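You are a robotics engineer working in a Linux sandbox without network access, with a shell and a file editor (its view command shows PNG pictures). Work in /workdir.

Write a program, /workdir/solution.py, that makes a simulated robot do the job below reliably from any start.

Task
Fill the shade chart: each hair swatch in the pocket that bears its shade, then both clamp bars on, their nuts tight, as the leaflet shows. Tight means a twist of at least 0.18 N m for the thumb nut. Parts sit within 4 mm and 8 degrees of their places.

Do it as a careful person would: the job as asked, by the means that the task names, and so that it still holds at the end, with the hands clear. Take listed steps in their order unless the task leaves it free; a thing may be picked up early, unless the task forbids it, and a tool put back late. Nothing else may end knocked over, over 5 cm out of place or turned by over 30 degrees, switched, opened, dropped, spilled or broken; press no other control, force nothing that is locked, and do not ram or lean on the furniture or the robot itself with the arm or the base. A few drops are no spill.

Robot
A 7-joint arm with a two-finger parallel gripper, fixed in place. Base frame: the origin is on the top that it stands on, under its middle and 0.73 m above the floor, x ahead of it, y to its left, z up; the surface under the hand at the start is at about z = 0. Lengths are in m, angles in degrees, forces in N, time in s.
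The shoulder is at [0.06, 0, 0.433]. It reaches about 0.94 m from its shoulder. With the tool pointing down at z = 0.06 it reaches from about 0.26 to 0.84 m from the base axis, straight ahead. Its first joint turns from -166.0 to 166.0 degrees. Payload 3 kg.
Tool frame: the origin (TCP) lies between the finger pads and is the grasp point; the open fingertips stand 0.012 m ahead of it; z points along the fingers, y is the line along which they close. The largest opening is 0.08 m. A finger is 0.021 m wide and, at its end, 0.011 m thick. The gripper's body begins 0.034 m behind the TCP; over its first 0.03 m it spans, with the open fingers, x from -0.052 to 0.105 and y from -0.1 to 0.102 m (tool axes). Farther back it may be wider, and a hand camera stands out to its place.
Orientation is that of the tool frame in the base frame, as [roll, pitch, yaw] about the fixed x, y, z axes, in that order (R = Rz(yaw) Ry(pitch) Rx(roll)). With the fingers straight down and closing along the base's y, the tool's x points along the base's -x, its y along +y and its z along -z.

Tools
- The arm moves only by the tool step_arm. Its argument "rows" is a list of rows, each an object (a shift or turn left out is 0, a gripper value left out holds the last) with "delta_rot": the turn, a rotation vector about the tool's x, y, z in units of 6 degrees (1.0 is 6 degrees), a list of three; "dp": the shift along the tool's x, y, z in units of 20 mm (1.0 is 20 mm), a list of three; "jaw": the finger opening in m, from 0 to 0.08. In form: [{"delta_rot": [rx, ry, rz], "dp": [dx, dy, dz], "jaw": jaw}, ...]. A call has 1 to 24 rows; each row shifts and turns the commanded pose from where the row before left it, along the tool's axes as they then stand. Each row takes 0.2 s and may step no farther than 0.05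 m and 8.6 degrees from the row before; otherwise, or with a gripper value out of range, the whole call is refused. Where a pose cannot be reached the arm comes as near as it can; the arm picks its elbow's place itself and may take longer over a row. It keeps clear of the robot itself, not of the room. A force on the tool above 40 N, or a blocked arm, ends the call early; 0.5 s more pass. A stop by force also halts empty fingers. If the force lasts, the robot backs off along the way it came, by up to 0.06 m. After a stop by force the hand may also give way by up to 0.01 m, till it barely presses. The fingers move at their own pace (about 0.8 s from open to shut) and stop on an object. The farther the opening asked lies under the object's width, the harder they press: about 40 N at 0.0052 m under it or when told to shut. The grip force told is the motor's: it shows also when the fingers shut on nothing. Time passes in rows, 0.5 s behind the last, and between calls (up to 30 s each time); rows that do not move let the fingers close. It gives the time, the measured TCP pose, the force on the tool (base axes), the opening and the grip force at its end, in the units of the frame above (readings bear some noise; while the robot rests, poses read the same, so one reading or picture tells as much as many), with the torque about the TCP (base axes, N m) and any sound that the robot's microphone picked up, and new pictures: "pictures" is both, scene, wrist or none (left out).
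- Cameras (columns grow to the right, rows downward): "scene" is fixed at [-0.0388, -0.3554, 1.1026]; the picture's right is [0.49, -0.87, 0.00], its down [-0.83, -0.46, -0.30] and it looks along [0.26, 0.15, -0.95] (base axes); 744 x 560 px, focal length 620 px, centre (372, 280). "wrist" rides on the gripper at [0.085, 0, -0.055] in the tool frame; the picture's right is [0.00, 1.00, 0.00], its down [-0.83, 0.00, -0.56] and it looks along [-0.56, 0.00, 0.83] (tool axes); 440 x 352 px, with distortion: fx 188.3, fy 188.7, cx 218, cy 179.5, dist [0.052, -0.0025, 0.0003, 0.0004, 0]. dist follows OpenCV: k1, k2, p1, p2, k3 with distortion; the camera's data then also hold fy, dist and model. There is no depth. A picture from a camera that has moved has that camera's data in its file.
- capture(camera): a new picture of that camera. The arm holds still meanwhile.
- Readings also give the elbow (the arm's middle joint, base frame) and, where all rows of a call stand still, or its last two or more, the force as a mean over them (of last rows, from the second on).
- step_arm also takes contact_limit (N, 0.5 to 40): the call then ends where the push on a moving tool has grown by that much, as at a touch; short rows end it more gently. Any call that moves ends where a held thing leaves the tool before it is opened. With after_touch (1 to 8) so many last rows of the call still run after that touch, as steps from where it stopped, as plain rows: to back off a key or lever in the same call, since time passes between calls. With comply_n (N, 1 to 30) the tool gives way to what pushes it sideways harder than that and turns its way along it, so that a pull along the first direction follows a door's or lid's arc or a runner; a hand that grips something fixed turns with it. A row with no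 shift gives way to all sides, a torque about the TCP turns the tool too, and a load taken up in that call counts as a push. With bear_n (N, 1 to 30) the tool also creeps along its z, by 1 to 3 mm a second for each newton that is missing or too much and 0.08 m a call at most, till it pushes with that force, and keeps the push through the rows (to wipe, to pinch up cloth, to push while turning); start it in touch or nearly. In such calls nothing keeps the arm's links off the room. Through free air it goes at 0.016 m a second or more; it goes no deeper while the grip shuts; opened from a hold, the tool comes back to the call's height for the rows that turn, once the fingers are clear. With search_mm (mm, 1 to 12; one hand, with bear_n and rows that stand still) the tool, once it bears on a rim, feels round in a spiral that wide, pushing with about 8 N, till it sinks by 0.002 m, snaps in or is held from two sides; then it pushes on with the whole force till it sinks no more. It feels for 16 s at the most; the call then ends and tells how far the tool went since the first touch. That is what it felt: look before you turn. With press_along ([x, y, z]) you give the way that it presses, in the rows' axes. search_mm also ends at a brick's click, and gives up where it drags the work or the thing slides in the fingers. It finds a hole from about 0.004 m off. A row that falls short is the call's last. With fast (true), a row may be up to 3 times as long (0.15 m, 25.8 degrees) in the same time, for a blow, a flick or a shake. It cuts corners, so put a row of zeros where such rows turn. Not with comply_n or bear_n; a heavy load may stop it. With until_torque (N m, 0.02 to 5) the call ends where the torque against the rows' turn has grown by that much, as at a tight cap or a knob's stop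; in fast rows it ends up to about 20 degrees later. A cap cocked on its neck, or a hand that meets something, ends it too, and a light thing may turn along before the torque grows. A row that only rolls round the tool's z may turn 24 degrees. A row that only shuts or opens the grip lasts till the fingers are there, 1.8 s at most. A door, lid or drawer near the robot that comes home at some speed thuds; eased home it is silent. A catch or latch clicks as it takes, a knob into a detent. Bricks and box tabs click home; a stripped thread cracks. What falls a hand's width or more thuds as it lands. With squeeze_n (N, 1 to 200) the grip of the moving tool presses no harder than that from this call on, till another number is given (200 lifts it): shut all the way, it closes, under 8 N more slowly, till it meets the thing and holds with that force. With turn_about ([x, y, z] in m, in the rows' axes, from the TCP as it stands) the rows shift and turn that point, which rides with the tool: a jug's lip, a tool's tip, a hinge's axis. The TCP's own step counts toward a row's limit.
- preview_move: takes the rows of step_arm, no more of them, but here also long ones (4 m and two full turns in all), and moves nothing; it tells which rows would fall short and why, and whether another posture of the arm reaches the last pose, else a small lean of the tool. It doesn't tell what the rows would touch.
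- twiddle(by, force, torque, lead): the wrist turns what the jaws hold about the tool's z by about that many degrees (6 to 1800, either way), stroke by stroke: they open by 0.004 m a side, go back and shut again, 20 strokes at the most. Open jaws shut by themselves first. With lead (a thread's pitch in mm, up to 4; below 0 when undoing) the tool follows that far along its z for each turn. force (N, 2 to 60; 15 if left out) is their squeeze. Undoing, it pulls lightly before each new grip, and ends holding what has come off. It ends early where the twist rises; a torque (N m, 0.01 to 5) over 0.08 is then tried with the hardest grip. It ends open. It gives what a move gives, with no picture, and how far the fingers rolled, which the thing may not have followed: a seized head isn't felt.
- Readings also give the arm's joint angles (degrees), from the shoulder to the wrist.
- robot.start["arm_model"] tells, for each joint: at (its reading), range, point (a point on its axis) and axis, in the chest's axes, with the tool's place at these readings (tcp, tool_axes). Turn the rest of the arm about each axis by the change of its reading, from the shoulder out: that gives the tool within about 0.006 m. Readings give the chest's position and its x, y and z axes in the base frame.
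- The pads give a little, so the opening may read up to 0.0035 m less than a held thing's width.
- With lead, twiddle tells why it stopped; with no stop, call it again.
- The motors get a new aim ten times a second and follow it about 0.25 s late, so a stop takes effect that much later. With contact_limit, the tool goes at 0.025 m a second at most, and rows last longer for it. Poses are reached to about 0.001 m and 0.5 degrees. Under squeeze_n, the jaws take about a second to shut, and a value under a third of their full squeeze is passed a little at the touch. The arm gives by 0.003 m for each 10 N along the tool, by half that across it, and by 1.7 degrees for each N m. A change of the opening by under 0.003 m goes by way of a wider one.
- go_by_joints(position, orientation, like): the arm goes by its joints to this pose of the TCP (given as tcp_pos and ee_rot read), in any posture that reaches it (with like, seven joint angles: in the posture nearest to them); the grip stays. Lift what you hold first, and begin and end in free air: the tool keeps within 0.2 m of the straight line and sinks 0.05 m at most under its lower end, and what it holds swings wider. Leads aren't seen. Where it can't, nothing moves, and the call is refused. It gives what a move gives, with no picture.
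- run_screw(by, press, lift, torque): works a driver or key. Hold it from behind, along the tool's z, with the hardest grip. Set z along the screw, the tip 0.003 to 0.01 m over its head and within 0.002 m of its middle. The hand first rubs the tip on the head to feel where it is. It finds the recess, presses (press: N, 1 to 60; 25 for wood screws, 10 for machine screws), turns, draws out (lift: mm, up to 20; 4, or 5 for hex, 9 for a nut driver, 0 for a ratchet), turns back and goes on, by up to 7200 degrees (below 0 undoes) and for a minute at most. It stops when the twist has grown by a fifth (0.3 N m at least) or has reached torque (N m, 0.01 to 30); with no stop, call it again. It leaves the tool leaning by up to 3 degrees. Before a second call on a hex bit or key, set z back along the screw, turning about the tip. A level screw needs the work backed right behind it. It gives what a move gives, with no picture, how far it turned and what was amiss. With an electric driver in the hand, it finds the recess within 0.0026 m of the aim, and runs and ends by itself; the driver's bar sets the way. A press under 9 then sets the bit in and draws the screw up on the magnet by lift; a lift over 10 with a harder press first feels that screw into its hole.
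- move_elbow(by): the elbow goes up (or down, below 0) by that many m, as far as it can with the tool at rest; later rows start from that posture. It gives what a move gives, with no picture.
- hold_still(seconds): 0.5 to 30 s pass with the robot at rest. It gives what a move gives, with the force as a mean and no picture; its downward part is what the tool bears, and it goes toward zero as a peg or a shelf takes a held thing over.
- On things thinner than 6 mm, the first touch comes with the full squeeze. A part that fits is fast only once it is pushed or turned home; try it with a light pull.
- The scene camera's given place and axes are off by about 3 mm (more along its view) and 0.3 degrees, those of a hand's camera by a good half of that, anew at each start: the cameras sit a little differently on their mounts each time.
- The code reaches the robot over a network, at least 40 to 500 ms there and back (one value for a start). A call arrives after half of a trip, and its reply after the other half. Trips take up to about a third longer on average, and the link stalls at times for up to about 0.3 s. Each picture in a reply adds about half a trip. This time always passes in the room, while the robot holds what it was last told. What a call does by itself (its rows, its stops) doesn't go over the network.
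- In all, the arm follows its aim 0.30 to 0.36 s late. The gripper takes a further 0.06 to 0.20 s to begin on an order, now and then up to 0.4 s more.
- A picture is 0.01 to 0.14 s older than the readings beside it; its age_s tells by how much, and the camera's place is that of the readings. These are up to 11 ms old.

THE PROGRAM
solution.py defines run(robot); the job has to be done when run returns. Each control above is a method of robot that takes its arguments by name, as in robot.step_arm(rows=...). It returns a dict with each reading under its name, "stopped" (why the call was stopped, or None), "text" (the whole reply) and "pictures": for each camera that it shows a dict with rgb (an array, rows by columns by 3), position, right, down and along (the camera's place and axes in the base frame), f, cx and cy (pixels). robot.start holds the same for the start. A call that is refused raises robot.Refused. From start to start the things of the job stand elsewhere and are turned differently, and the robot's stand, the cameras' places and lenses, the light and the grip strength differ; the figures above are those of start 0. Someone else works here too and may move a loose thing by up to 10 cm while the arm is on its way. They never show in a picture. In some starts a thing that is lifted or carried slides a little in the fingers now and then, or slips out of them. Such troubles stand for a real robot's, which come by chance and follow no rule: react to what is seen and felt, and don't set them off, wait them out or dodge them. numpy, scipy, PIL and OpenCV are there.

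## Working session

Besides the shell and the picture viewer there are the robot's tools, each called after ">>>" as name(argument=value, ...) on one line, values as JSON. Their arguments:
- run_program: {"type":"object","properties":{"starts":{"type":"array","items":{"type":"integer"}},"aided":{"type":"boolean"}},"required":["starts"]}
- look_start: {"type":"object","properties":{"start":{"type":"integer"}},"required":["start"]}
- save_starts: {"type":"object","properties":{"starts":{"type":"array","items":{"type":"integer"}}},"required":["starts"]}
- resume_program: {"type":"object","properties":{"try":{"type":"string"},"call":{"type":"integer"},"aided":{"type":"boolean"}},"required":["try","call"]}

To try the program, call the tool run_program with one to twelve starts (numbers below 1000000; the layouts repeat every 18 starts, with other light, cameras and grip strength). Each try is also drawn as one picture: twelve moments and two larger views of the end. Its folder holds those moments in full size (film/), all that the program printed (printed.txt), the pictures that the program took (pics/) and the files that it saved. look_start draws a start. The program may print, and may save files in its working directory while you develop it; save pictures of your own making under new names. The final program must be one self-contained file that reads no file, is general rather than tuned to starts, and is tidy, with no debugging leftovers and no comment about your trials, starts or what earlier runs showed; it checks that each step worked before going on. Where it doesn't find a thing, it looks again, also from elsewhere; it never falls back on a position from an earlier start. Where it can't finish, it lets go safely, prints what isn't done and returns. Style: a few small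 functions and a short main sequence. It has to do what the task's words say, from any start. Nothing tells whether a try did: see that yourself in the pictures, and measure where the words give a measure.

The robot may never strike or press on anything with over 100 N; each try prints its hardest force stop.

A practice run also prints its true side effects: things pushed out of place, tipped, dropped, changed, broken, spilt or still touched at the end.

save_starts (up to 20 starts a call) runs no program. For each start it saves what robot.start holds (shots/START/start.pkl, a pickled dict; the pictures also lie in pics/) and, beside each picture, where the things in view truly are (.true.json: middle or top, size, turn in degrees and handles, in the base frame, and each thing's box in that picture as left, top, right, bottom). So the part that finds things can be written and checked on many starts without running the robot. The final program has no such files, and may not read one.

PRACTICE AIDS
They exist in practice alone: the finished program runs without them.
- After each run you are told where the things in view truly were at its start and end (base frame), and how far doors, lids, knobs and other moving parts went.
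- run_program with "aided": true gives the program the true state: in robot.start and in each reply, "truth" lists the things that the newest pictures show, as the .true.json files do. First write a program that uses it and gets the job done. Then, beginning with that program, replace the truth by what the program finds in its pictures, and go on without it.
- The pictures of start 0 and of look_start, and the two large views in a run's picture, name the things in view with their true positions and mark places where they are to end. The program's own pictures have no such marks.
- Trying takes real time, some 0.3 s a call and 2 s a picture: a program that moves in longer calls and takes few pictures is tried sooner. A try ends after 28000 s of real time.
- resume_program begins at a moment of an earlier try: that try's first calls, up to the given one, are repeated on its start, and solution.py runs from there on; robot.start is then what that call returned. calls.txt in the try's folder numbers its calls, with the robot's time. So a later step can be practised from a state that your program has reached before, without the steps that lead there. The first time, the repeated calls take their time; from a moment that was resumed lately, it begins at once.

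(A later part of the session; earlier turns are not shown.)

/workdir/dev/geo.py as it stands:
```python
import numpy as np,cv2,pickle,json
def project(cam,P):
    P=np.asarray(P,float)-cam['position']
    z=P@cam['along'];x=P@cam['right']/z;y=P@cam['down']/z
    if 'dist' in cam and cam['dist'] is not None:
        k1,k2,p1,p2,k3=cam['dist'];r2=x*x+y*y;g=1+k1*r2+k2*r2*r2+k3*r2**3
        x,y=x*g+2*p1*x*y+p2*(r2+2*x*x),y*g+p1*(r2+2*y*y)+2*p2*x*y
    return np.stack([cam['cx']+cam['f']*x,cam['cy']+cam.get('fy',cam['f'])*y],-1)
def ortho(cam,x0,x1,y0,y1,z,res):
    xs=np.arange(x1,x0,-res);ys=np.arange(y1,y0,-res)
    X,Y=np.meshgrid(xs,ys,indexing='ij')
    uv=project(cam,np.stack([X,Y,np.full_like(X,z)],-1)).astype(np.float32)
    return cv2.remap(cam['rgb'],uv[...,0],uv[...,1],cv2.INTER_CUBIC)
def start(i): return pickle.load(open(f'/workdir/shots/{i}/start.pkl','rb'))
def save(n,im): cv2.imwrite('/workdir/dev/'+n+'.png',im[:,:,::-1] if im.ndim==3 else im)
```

```bash
cd /workdir/dev; cat > show.py <<'E'
import sys,pickle,cv2,numpy as np
from geo import save
def sheet(ims,cols,scale,name='s'):
    ims=[cv2.resize(i,None,fx=scale,fy=scale,interpolation=cv2.INTER_CUBIC) for i in ims]
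    H=max(i.shape[0] for i in ims);W=max(i.shape[1] for i in ims)
    ims=[cv2.copyMakeBorder(i,0,H-i.shape[0],0,W-i.shape[1],0) for i in ims]
    while len(ims)%cols: ims.append(ims[0]*0)
    save(name,np.vstack([np.hstack(ims[i:i+cols]) for i in range(0,len(ims),cols)]))
if __name__=='__main__':
    S=pickle.load(open(f'/workdir/runs/{sys.argv[1]}/shots.pkl','rb'))
    idx=[int(i) for i in sys.argv[2].split(',')]
    sheet([S[i]['pictures']['wrist']['rgb'] for i in idx],int(sys.argv[3]),float(sys.argv[4]),sys.argv[5] if len(sys.argv)>5 else 's')
E
python show.py 003_start0 0,1,2,3 2 2 s1;python show.py 003_start0 4,5,6,7 2 2 s2;python show.py 003_start0 8,9,10,11,12,13 3 1.6 s3
```

```text
(no output)
```

View /workdir/dev/s1.png

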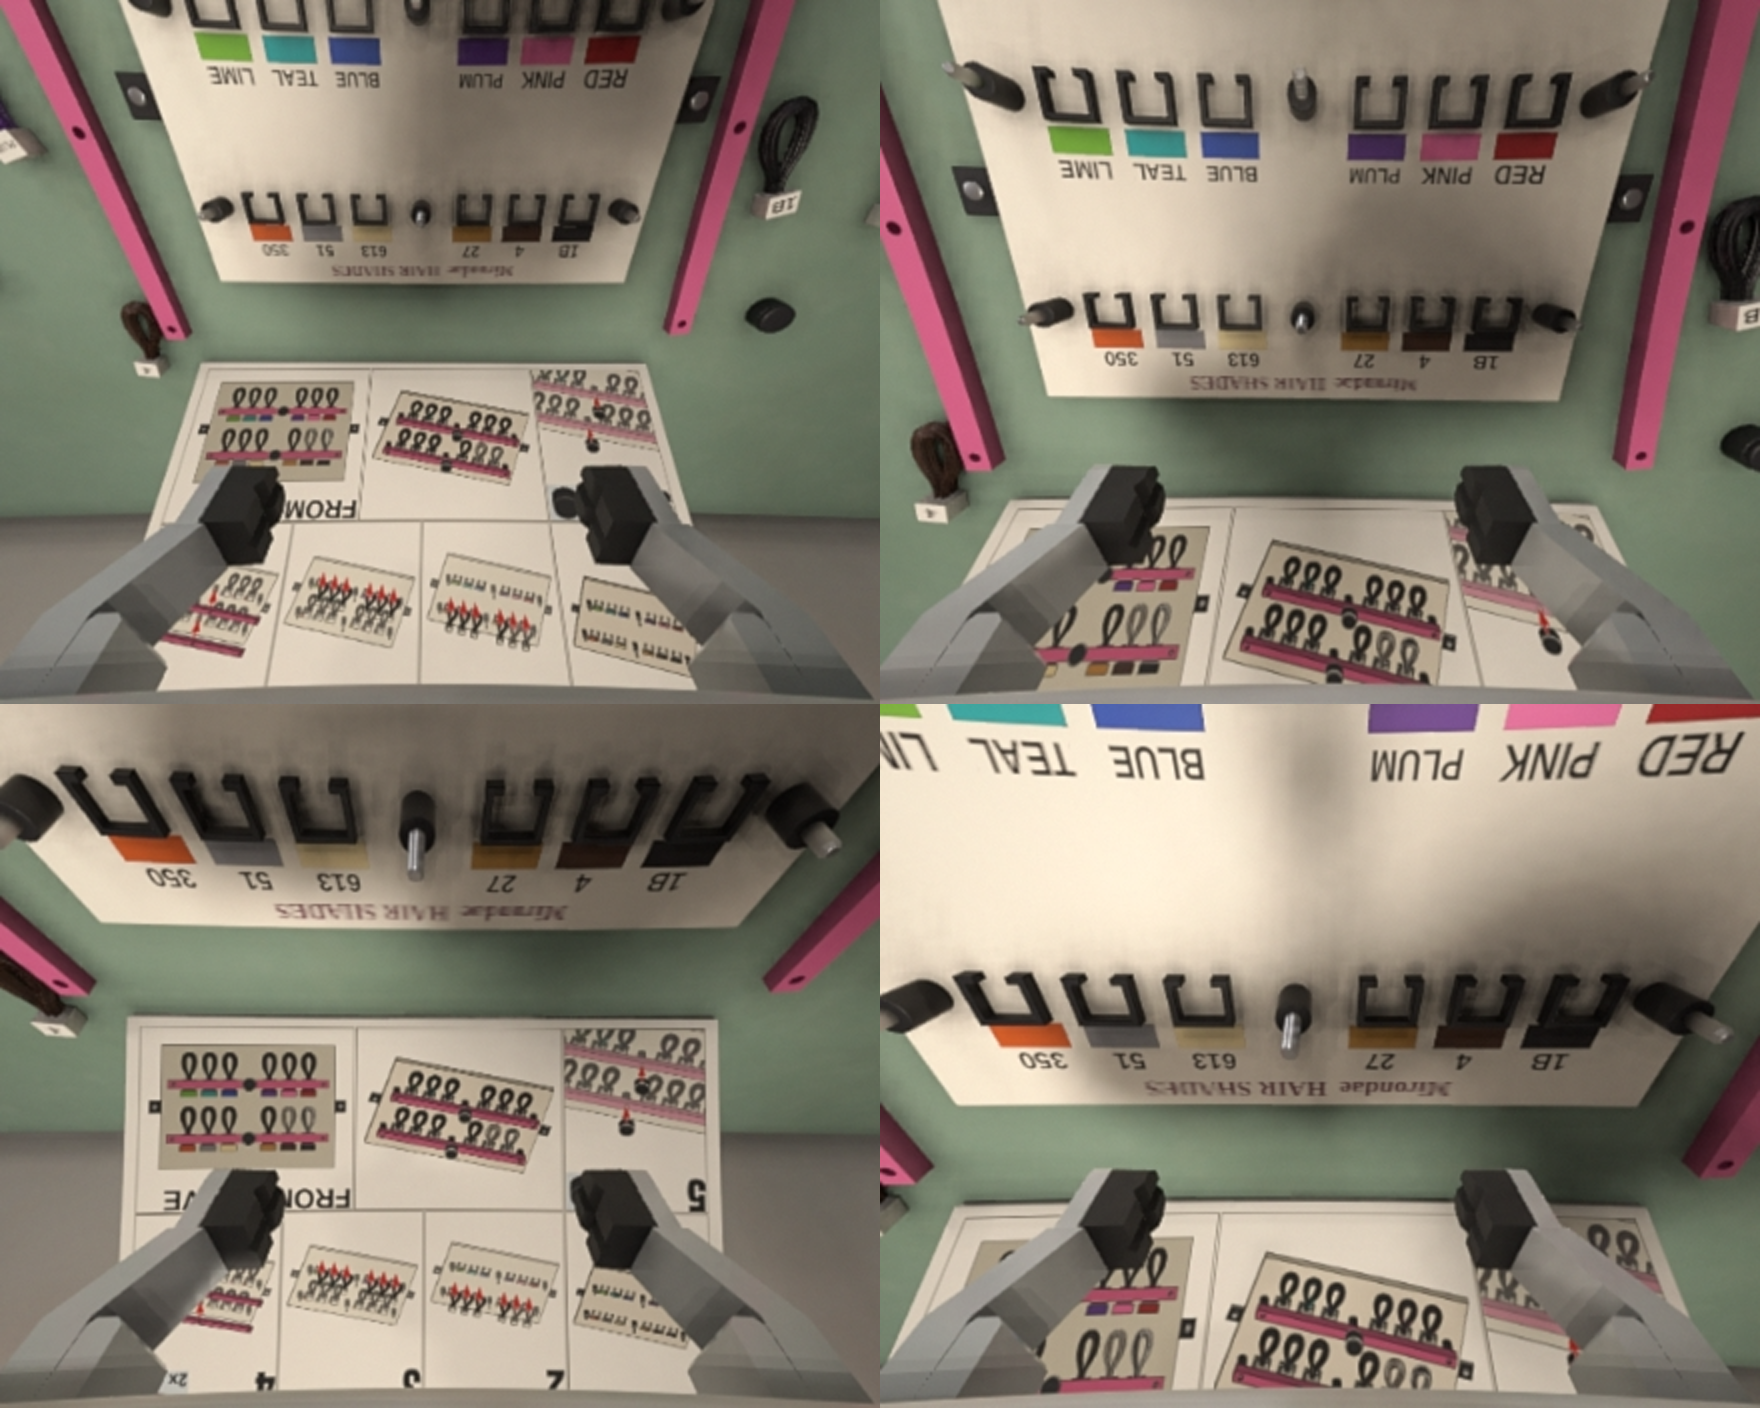

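View /workdir/dev/s2.png

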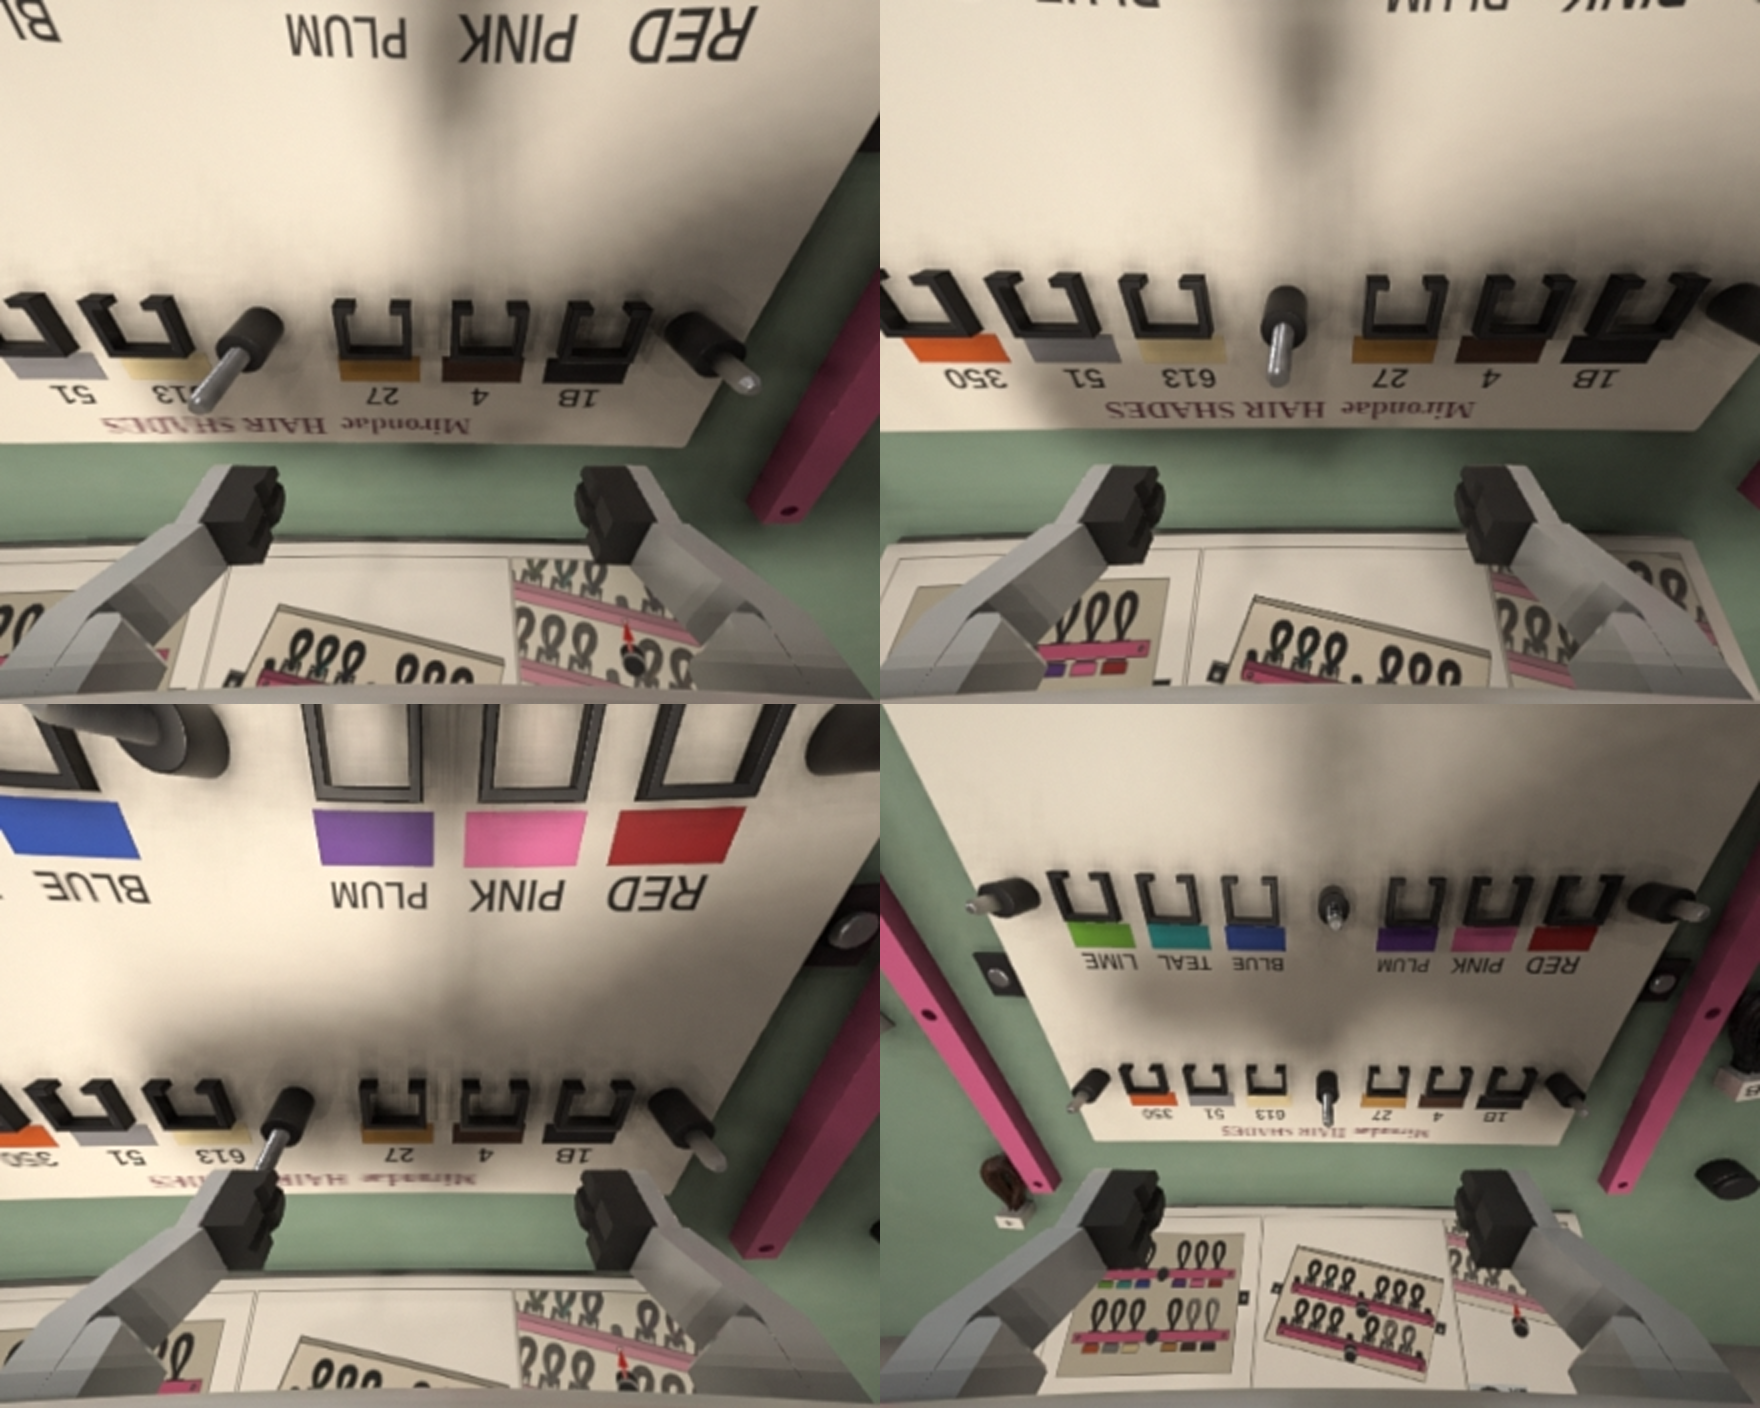

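View /workdir/dev/s3.png

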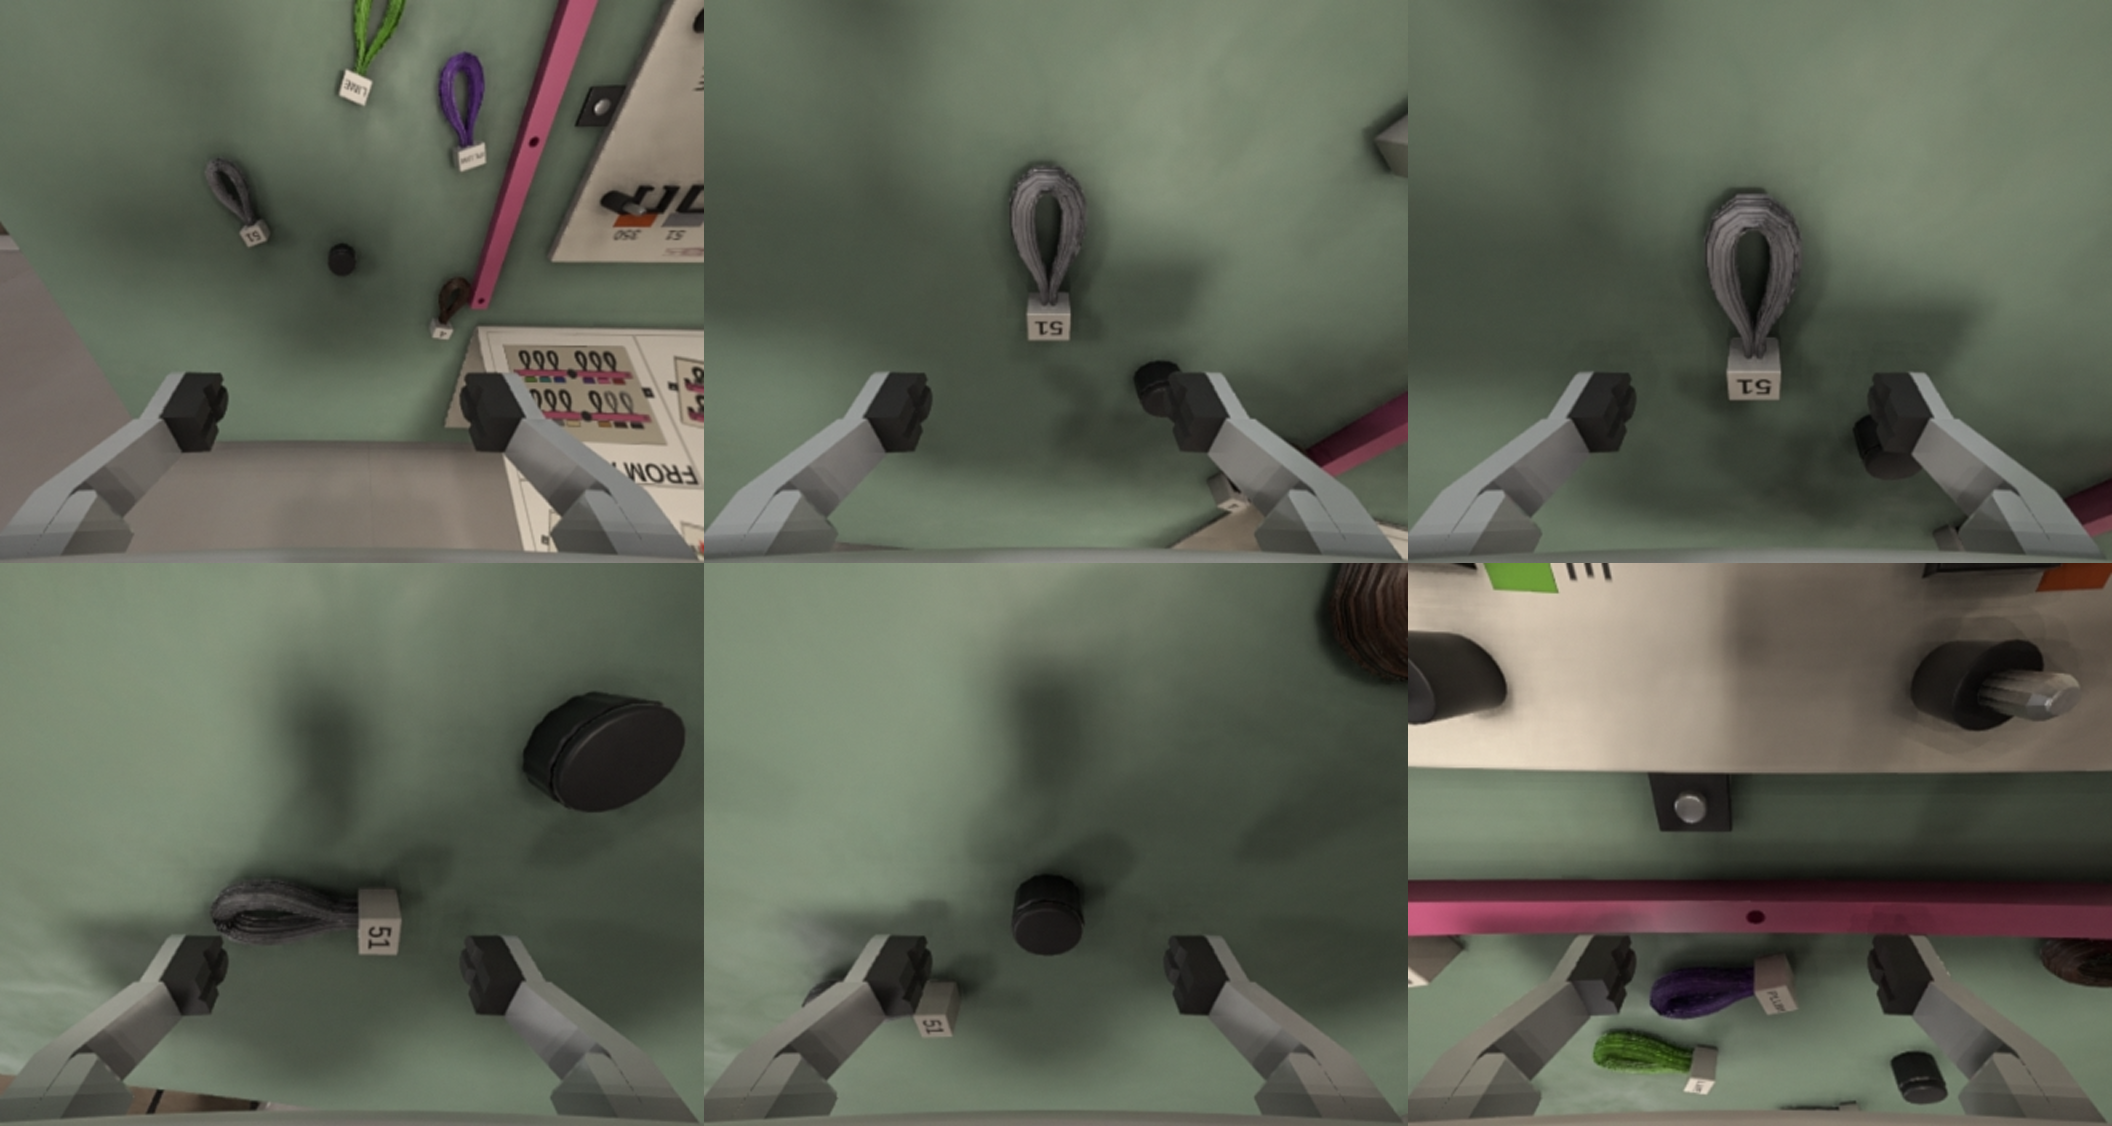

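```bash
cd /workdir/dev; cat >> geo.py <<'E'
def shots(r): return pickle.load(open(f'/workdir/runs/{r}/shots.pkl','rb'))
def orthof(cam,c,h,u0,u1,v0,v1,z,res):
    """u: along heading (up in the picture), v: to the left"""
    us=np.arange(u1,u0,-res);vs=np.arange(v1,v0,-res)
    U,V=np.meshgrid(us,vs,indexing='ij');a=np.radians(h)
    X=c[0]+U*np.cos(a)-V*np.sin(a);Y=c[1]+U*np.sin(a)+V*np.cos(a)
    uv=project(cam,np.stack([X,Y,np.full_like(X,z)],-1)).astype(np.float32)
    return cv2.remap(cam['rgb'],uv[...,0],uv[...,1],cv2.INTER_CUBIC)
def grid(im,u1,v1,res,step=0.01):
    im=im.copy()
    for k in range(-40,41):
        r=int(round((u1-k*step)/res));c=int(round((v1-k*step)/res))
        if 0<=r<im.shape[0]:
            im[r,::4]=(0,0,255);cv2.putText(im,str(int(round(k*step*1000))),(0,r),0,0.4,(0,0,255))
        if 0<=c<im.shape[1]:
            im[::4,c]=(0,0,255);cv2.putText(im,str(int(round(k*step*1000))),(c,10),0,0.4,(0,0,255))
    return im
E
python -c "
from geo import *
S=shots('003_start0')
ims=[grid(orthof(S[i]['pictures']['wrist'],(0.3185,-0.0955),-10,-0.08,0.13,-0.19,0.19,0.006,0.0002),0.13,0.19,0.0002) for i in (1,7)]
save('o',np.vstack(ims))
"
```

```text
(no output)
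```

View /workdir/dev/o.png

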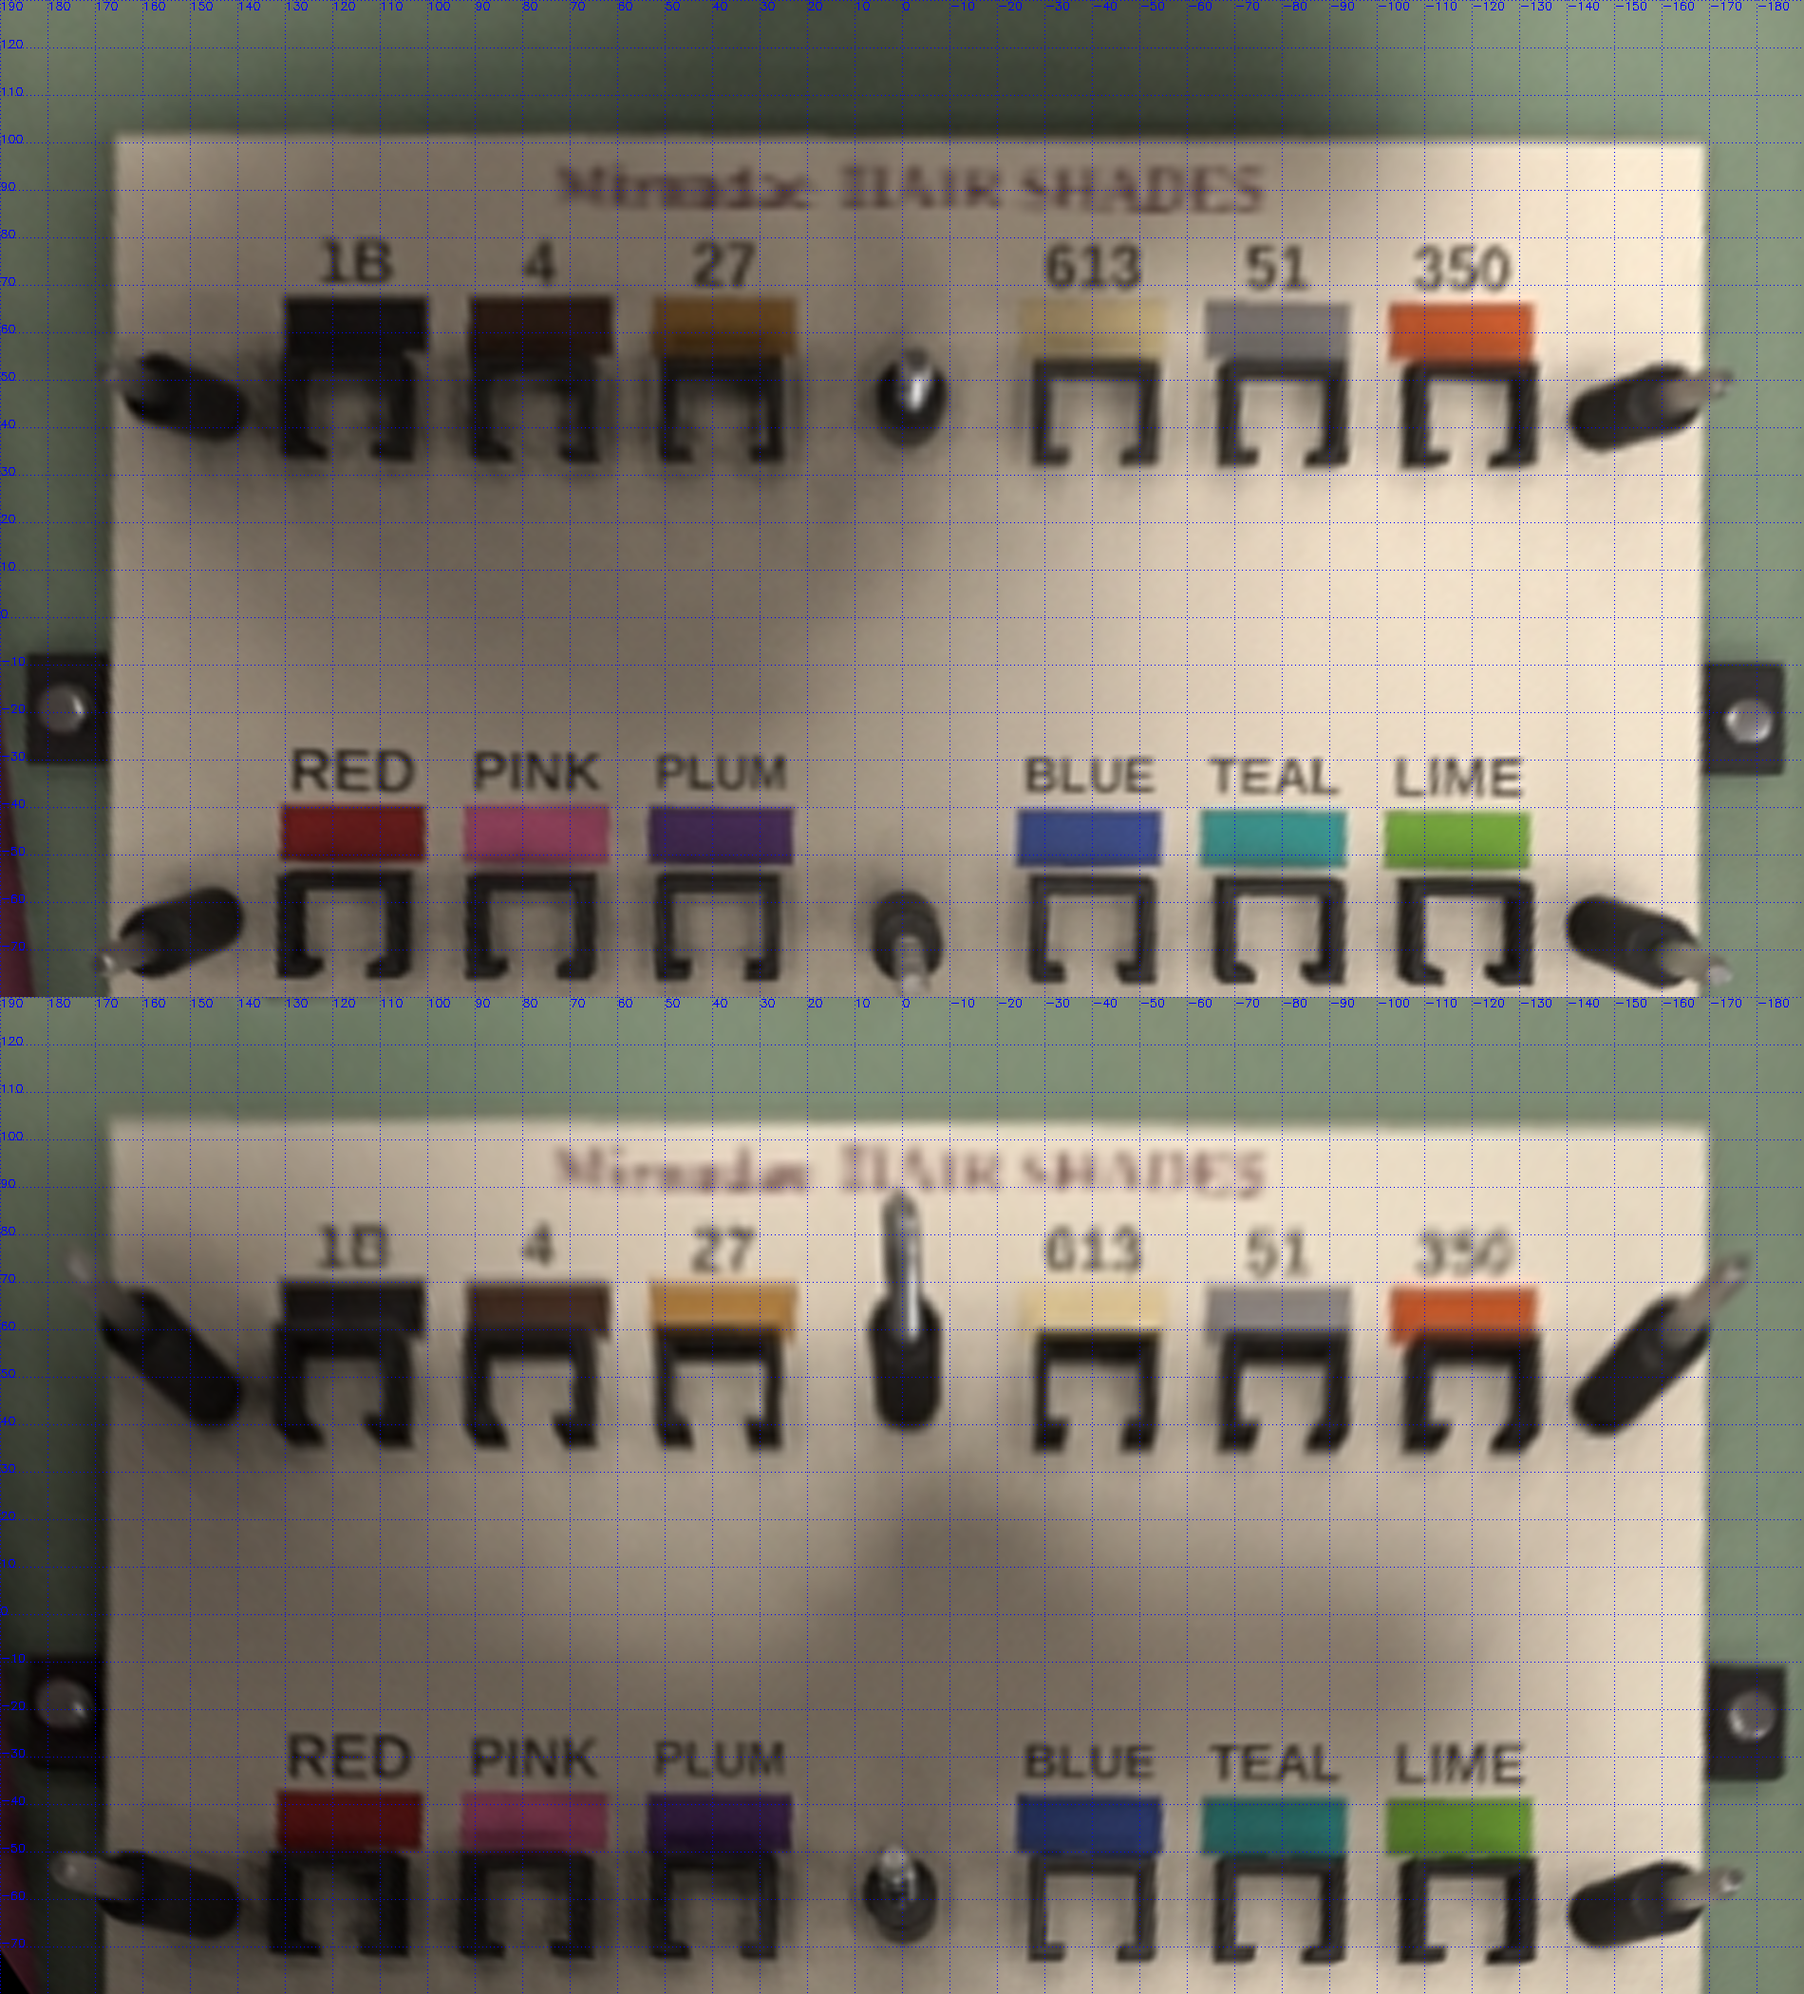

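```bash
cd /workdir; cat > dev/base.py <<'E'
import numpy as np, cv2, pickle, time, os
from scipy.spatial.transform import Rotation as Rot
def down(h,tilt=0.):
    return Rot.from_euler('z',h,degrees=True).as_matrix()@Rot.from_euler('y',-tilt,degrees=True).as_matrix()@np.diag([-1.,1,-1])
class Arm:
    def __init__(s,robot):
        s.r=robot;s.last=robot.start;s.shots=[];s.sync()
    def sync(s): s.cp=s.p;s.cR=s.R
    @property
    def p(s): return np.array(s.last['tcp_pos'])
    @property
    def R(s): return Rot.from_euler('xyz',s.last['ee_rot'],degrees=True).as_matrix()
    def rows(s,p,R,step=0.04,turn=8.):
        p0=s.cp;R0=s.cR
        d=np.array(p)-p0;rv=Rot.from_matrix(R0.T@R).as_rotvec(degrees=True)
        n=max(1,int(np.ceil(max(np.linalg.norm(d)/step,np.linalg.norm(rv)/turn))))
        out=[]
        for i in range(n):
            Ri=R0@Rot.from_rotvec(rv*i/n,degrees=True).as_matrix()
            out.append({'dp':(Ri.T@d/n/0.02).tolist(),'delta_rot':(rv/n/6).tolist()})
        return out
    def go(s,p,R,jaw=None,step=0.04,pictures=None,still=0,**kw):
        p=np.array(p,float)
        rows=s.rows(p,R,step)+[{}]*still
        if jaw is not None: rows[0]['jaw']=jaw
        while rows:
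            k=dict(kw)
            if len(rows)<=24 and pictures: k['pictures']=pictures
            s.last=s.r.step_arm(rows=rows[:24],**k);rows=rows[24:]
            if s.last['stopped']: break
        e=s.p-p;er=Rot.from_matrix(R.T@s.R).as_rotvec(degrees=True)
        s.cp=p;s.cR=R
        if s.last['stopped']: s.sync()
        print('go',np.round(p,4),'err',np.round(e*1000,1),np.round(er,1),'F',s.last['wrist_force'],'gap',s.last['finger_gap'],s.last['stopped'],'t',s.last['clock'],'q',np.round(s.last['joint angles']).astype(int))
        if pictures: s.keep()
    def keep(s):
        s.shots.append(s.last)
    def dump(s):
        pickle.dump(s.shots,open('shots.pkl','wb'))
E
cat > dev/x1.py <<'E'
def run(robot):
    a=Arm(robot)
    h=-10.3;c=np.array([0.3165,-0.0965,0]);M=Rot.from_euler('z',h,degrees=True).as_matrix()
    def W(u,v,z): return c+M@[u,v,z]
    def look(u,v,z,dh,tilt=0,**k): a.go(W(u,v,z),down(h+dh,tilt),pictures='wrist',still=1,**k)
    try:
        a.go([0.40,0.0,0.33],down(-10))
        look(0.05,0,0.2,0)
        look(0.04,0,0.13,0)
        look(0.02,0.05,0.15,45)
        look(0.0,0.0,0.18,90)
        look(0.0,0.05,0.10,90)
        look(-0.02,0,0.2,135)
        look(-0.02,0,0.15,180)
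        look(0.0,0.08,0.08,180)
        look(0.0,-0.08,0.08,180)
        look(0.0,0,0.15,90)
        look(0.05,0,0.15,0)
        look(0.0,0,0.18,-90)
        look(0.0,-0.05,0.1,-90)
        look(0.053,0.05,0.06,-90)
        look(0.053,-0.05,0.06,-90)
        look(0.02,0.0,0.1,-45)
        look(0.08,0.0,0.1,0)
        look(0.11,0.077,0.05,0)
        look(0.11,-0.077,0.05,0)
        look(0.053,-0.077,0.04,0,jaw=0.04)
        a.go(W(0.053,-0.077,0.04),down(h),jaw=0.02,still=4,pictures='wrist')
        a.go(W(0.053,-0.077,0.04),down(h),jaw=0.0,still=4,pictures='wrist')
        for u,v,z in [(0.02,-0.077,0.01),(0.053,-0.077,0.01),(0.053,0,0.04),(0.053,0.146,0.04),(0.12,0.0,0.0)]:
            a.go(W(u,v,0.08),down(h))
            a.go(W(u,v,z+0.03),down(h))
            a.go(W(u,v,z),down(h),contact_limit=3,step=0.002)
            print(a.last['text'][:900]);print('TOUCH',a.p)
            a.go(W(u,v,0.08),down(h))
        a.go(W(0.0,0,0.12),down(h),jaw=0.03)
        for dh in (0,180,90,-90):
          for v in (-0.115,-0.04,0,0.04,0.115):
            p=W(-0.053,v,0.03)
            R=down(h+dh)
            d=p-a.cp;rv=Rot.from_matrix(a.cR.T@R).as_rotvec(degrees=True)
            if dh==180: rv=np.array([0,0,-180.])
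            r=robot.preview_move(rows=[{'delta_rot':(rv/6).tolist()},{'dp':(R.T@d/0.02).tolist()}])
            print(dh,v,p.round(3),r['text'][:500])
    finally:
        a.dump()
E
cat dev/base.py dev/x1.py > solution.py
```

```text
(no output)
```

>>> run_program(starts=[0])

```text
start 0: the program ran to its end; ended at 102 s after 64 calls; force stops 1, the hardest at 44 N; side effects: none; picture: runs/004_start0/film.png
truly, at the start (base frame, m): black hair swatch middle [0.376, 0.142, 0.009], turned -85.0 degrees; brown hair swatch middle [0.427, -0.365, 0.009], turned -110.0 degrees; gold hair swatch middle [0.24, 0.251, 0.009], turned -122.0 degrees; cream hair swatch middle [0.117, -0.306, 0.009], turned -91.0 degrees; grey hair swatch middle [0.285, -0.54, 0.009], turned -79.0 degrees; orange hair swatch middle [0.4, 0.227, 0.009], turned -93.0 degrees; red hair swatch middle [0.064, -0.451, 0.009], turned -108.0 degrees; purple hair swatch middle [0.253, -0.359, 0.009], turned -81.0 degrees; blue hair swatch middle [0.437, 0.305, 0.009], turned -97.0 degrees; green hair swatch middle [0.2, -0.418, 0.009], turned -119.0 degrees; clamp bar middle [0.35, 0.107, 0.006], turned -3.0 degrees; clamp bar middle [0.279, -0.31, 0.006], turned -10.0 degrees; thumb nut middle [0.5, 0.17, 0.009], turned -96.0 degrees; thumb nut middle [0.353, -0.465, 0.009], turned -70.0 degrees; leaflet middle [0.593, -0.145, 0.133], turned -100.0 degrees
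truly, at the end (base frame, m): black hair swatch middle [0.376, 0.142, 0.009], turned -85.0 degrees; brown hair swatch middle [0.427, -0.365, 0.009], turned -110.0 degrees; cream hair swatch middle [0.117, -0.306, 0.009], turned -91.0 degrees; grey hair swatch middle [0.285, -0.54, 0.009], turned -79.0 degrees; orange hair swatch middle [0.4, 0.227, 0.009], turned -93.0 degrees; red hair swatch middle [0.064, -0.451, 0.009], turned -108.0 degrees; purple hair swatch middle [0.253, -0.359, 0.009], turned -81.0 degrees; blue hair swatch middle [0.437, 0.305, 0.009], turned -97.0 degrees; green hair swatch middle [0.2, -0.418, 0.009], turned -119.0 degrees; clamp bar middle [0.35, 0.107, 0.006], turned -3.0 degrees; clamp bar middle [0.279, -0.31, 0.006], turned -10.0 degrees; thumb nut middle [0.5, 0.17, 0.009], turned -96.0 degrees; thumb nut middle [0.353, -0.465, 0.009], turned -70.0 degrees; leaflet middle [0.593, -0.145, 0.133], turned -100.0 degrees
 1.0]
ft_torque: [-0.01, -0.02, -0.02]
finger_gap: 0.0001
gripper_force: 30.9
joint angles: [46.5, 61.8, -43.9, 135.4, 101.0, 38.6, -71.8]
elbow: [0.3132, 0.1811, 0.5271]
joints allow a turn about the tool's z of: [190.0, -140.0]
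chest position: [0.0001, -0.0, 0.4329]
chest axes: [[1.0, 0.0, 0.0], [0.0, 1.0, 0.0], [0.0, 0.0, 1.0]]
stops so far: 1, the hardest at 44 N
stopped in row 11: the force on the tool changed by as much as was asked; the commanded pose now lies on the row's line, as far along as the tool got
TOUCH [ 0.4356 -0.1173  0.0121]
go [ 0.4346 -0.118   0.08  ] err [-2.6 -0.4 -1.4] [-0.1 -0.1 -0.1] F [-0.5, 0.3, 0.3] gap 0.0001 None t 92.7 q [ 52  52 -52 143  92  38 -68]
go [ 0.3165 -0.0965  0.12  ] err [-1.4 -1.4  1.4] [-0.1 -0.2 -0.2] F [-0.1, 0.6, 1.5] gap 0.0299 None t 94.5 q [ 66  37 -60 164  98  31 -76]
0 -0.115 [ 0.244 -0.2    0.03 ] every row is in reach
0 -0.04 [ 0.257 -0.126  0.03 ] would fall short: row 2 (row 2: the arm would meet the robot's body; short by 0.003 m and 0.0 degrees; no clear posture reaches the last pose from here; it does with the tool turned by [-15.0, 3.0, 0.0] degrees about the base axes)
0 0 [ 0.264 -0.087  0.03 ] every row is in reach
0 0.04 [ 0.272 -0.048  0.03 ] every row is in reach
0 0.115 [0.285 0.026 0.03 ] every row is in reach
180 -0.115 [ 0.244 -0.2    0.03 ] every row is in reach
180 -0.04 [ 0.257 -0.126  0.03 ] every row is in reach
180 0 [ 0.264 -0.087  0.03 ] would fall short: row 2 (row 2: joint 6 at its end (1 is at the shoulder); short by 0.005 m and 0.0 degrees; another posture of the arm reaches the last pose)
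180 0.04 [ 0.272 -0.048  0.03 ] would fall short: row 2 (row 2: the arm would meet the robot's body; short by 0.015 m and 0.0 degrees; another posture of the arm reaches the last pose)
180 0.115 [0.285 0.026 0.03 ] would fall short: row 2 (row 2: the arm would meet the robot's body; short by 0.011 m and 0.0 degrees; another posture of the arm reaches the last pose)
90 -0.115 [ 0.244 -0.2    0.03 ] every row is in reach
90 -0.04 [ 0.257 -0.126  0.03 ] every row is in reach
90 0 [ 0.264 -0.087  0.03 ] every row is in reach
90 0.04 [ 0.272 -0.048  0.03 ] every row is in reach
90 0.115 [0.285 0.026 0.03 ] every row is in reach
-90 -0.115 [ 0.244 -0.2    0.03 ] every row is in reach
-90 -0.04 [ 0.257 -0.126  0.03 ] every row is in reach
-90 0 [ 0.264 -0.087  0.03 ] every row is in reach
-90 0.04 [ 0.272 -0.048  0.03 ] every row is in reach
-90 0.115 [0.285 0.026 0.03 ] every row is in reach
```

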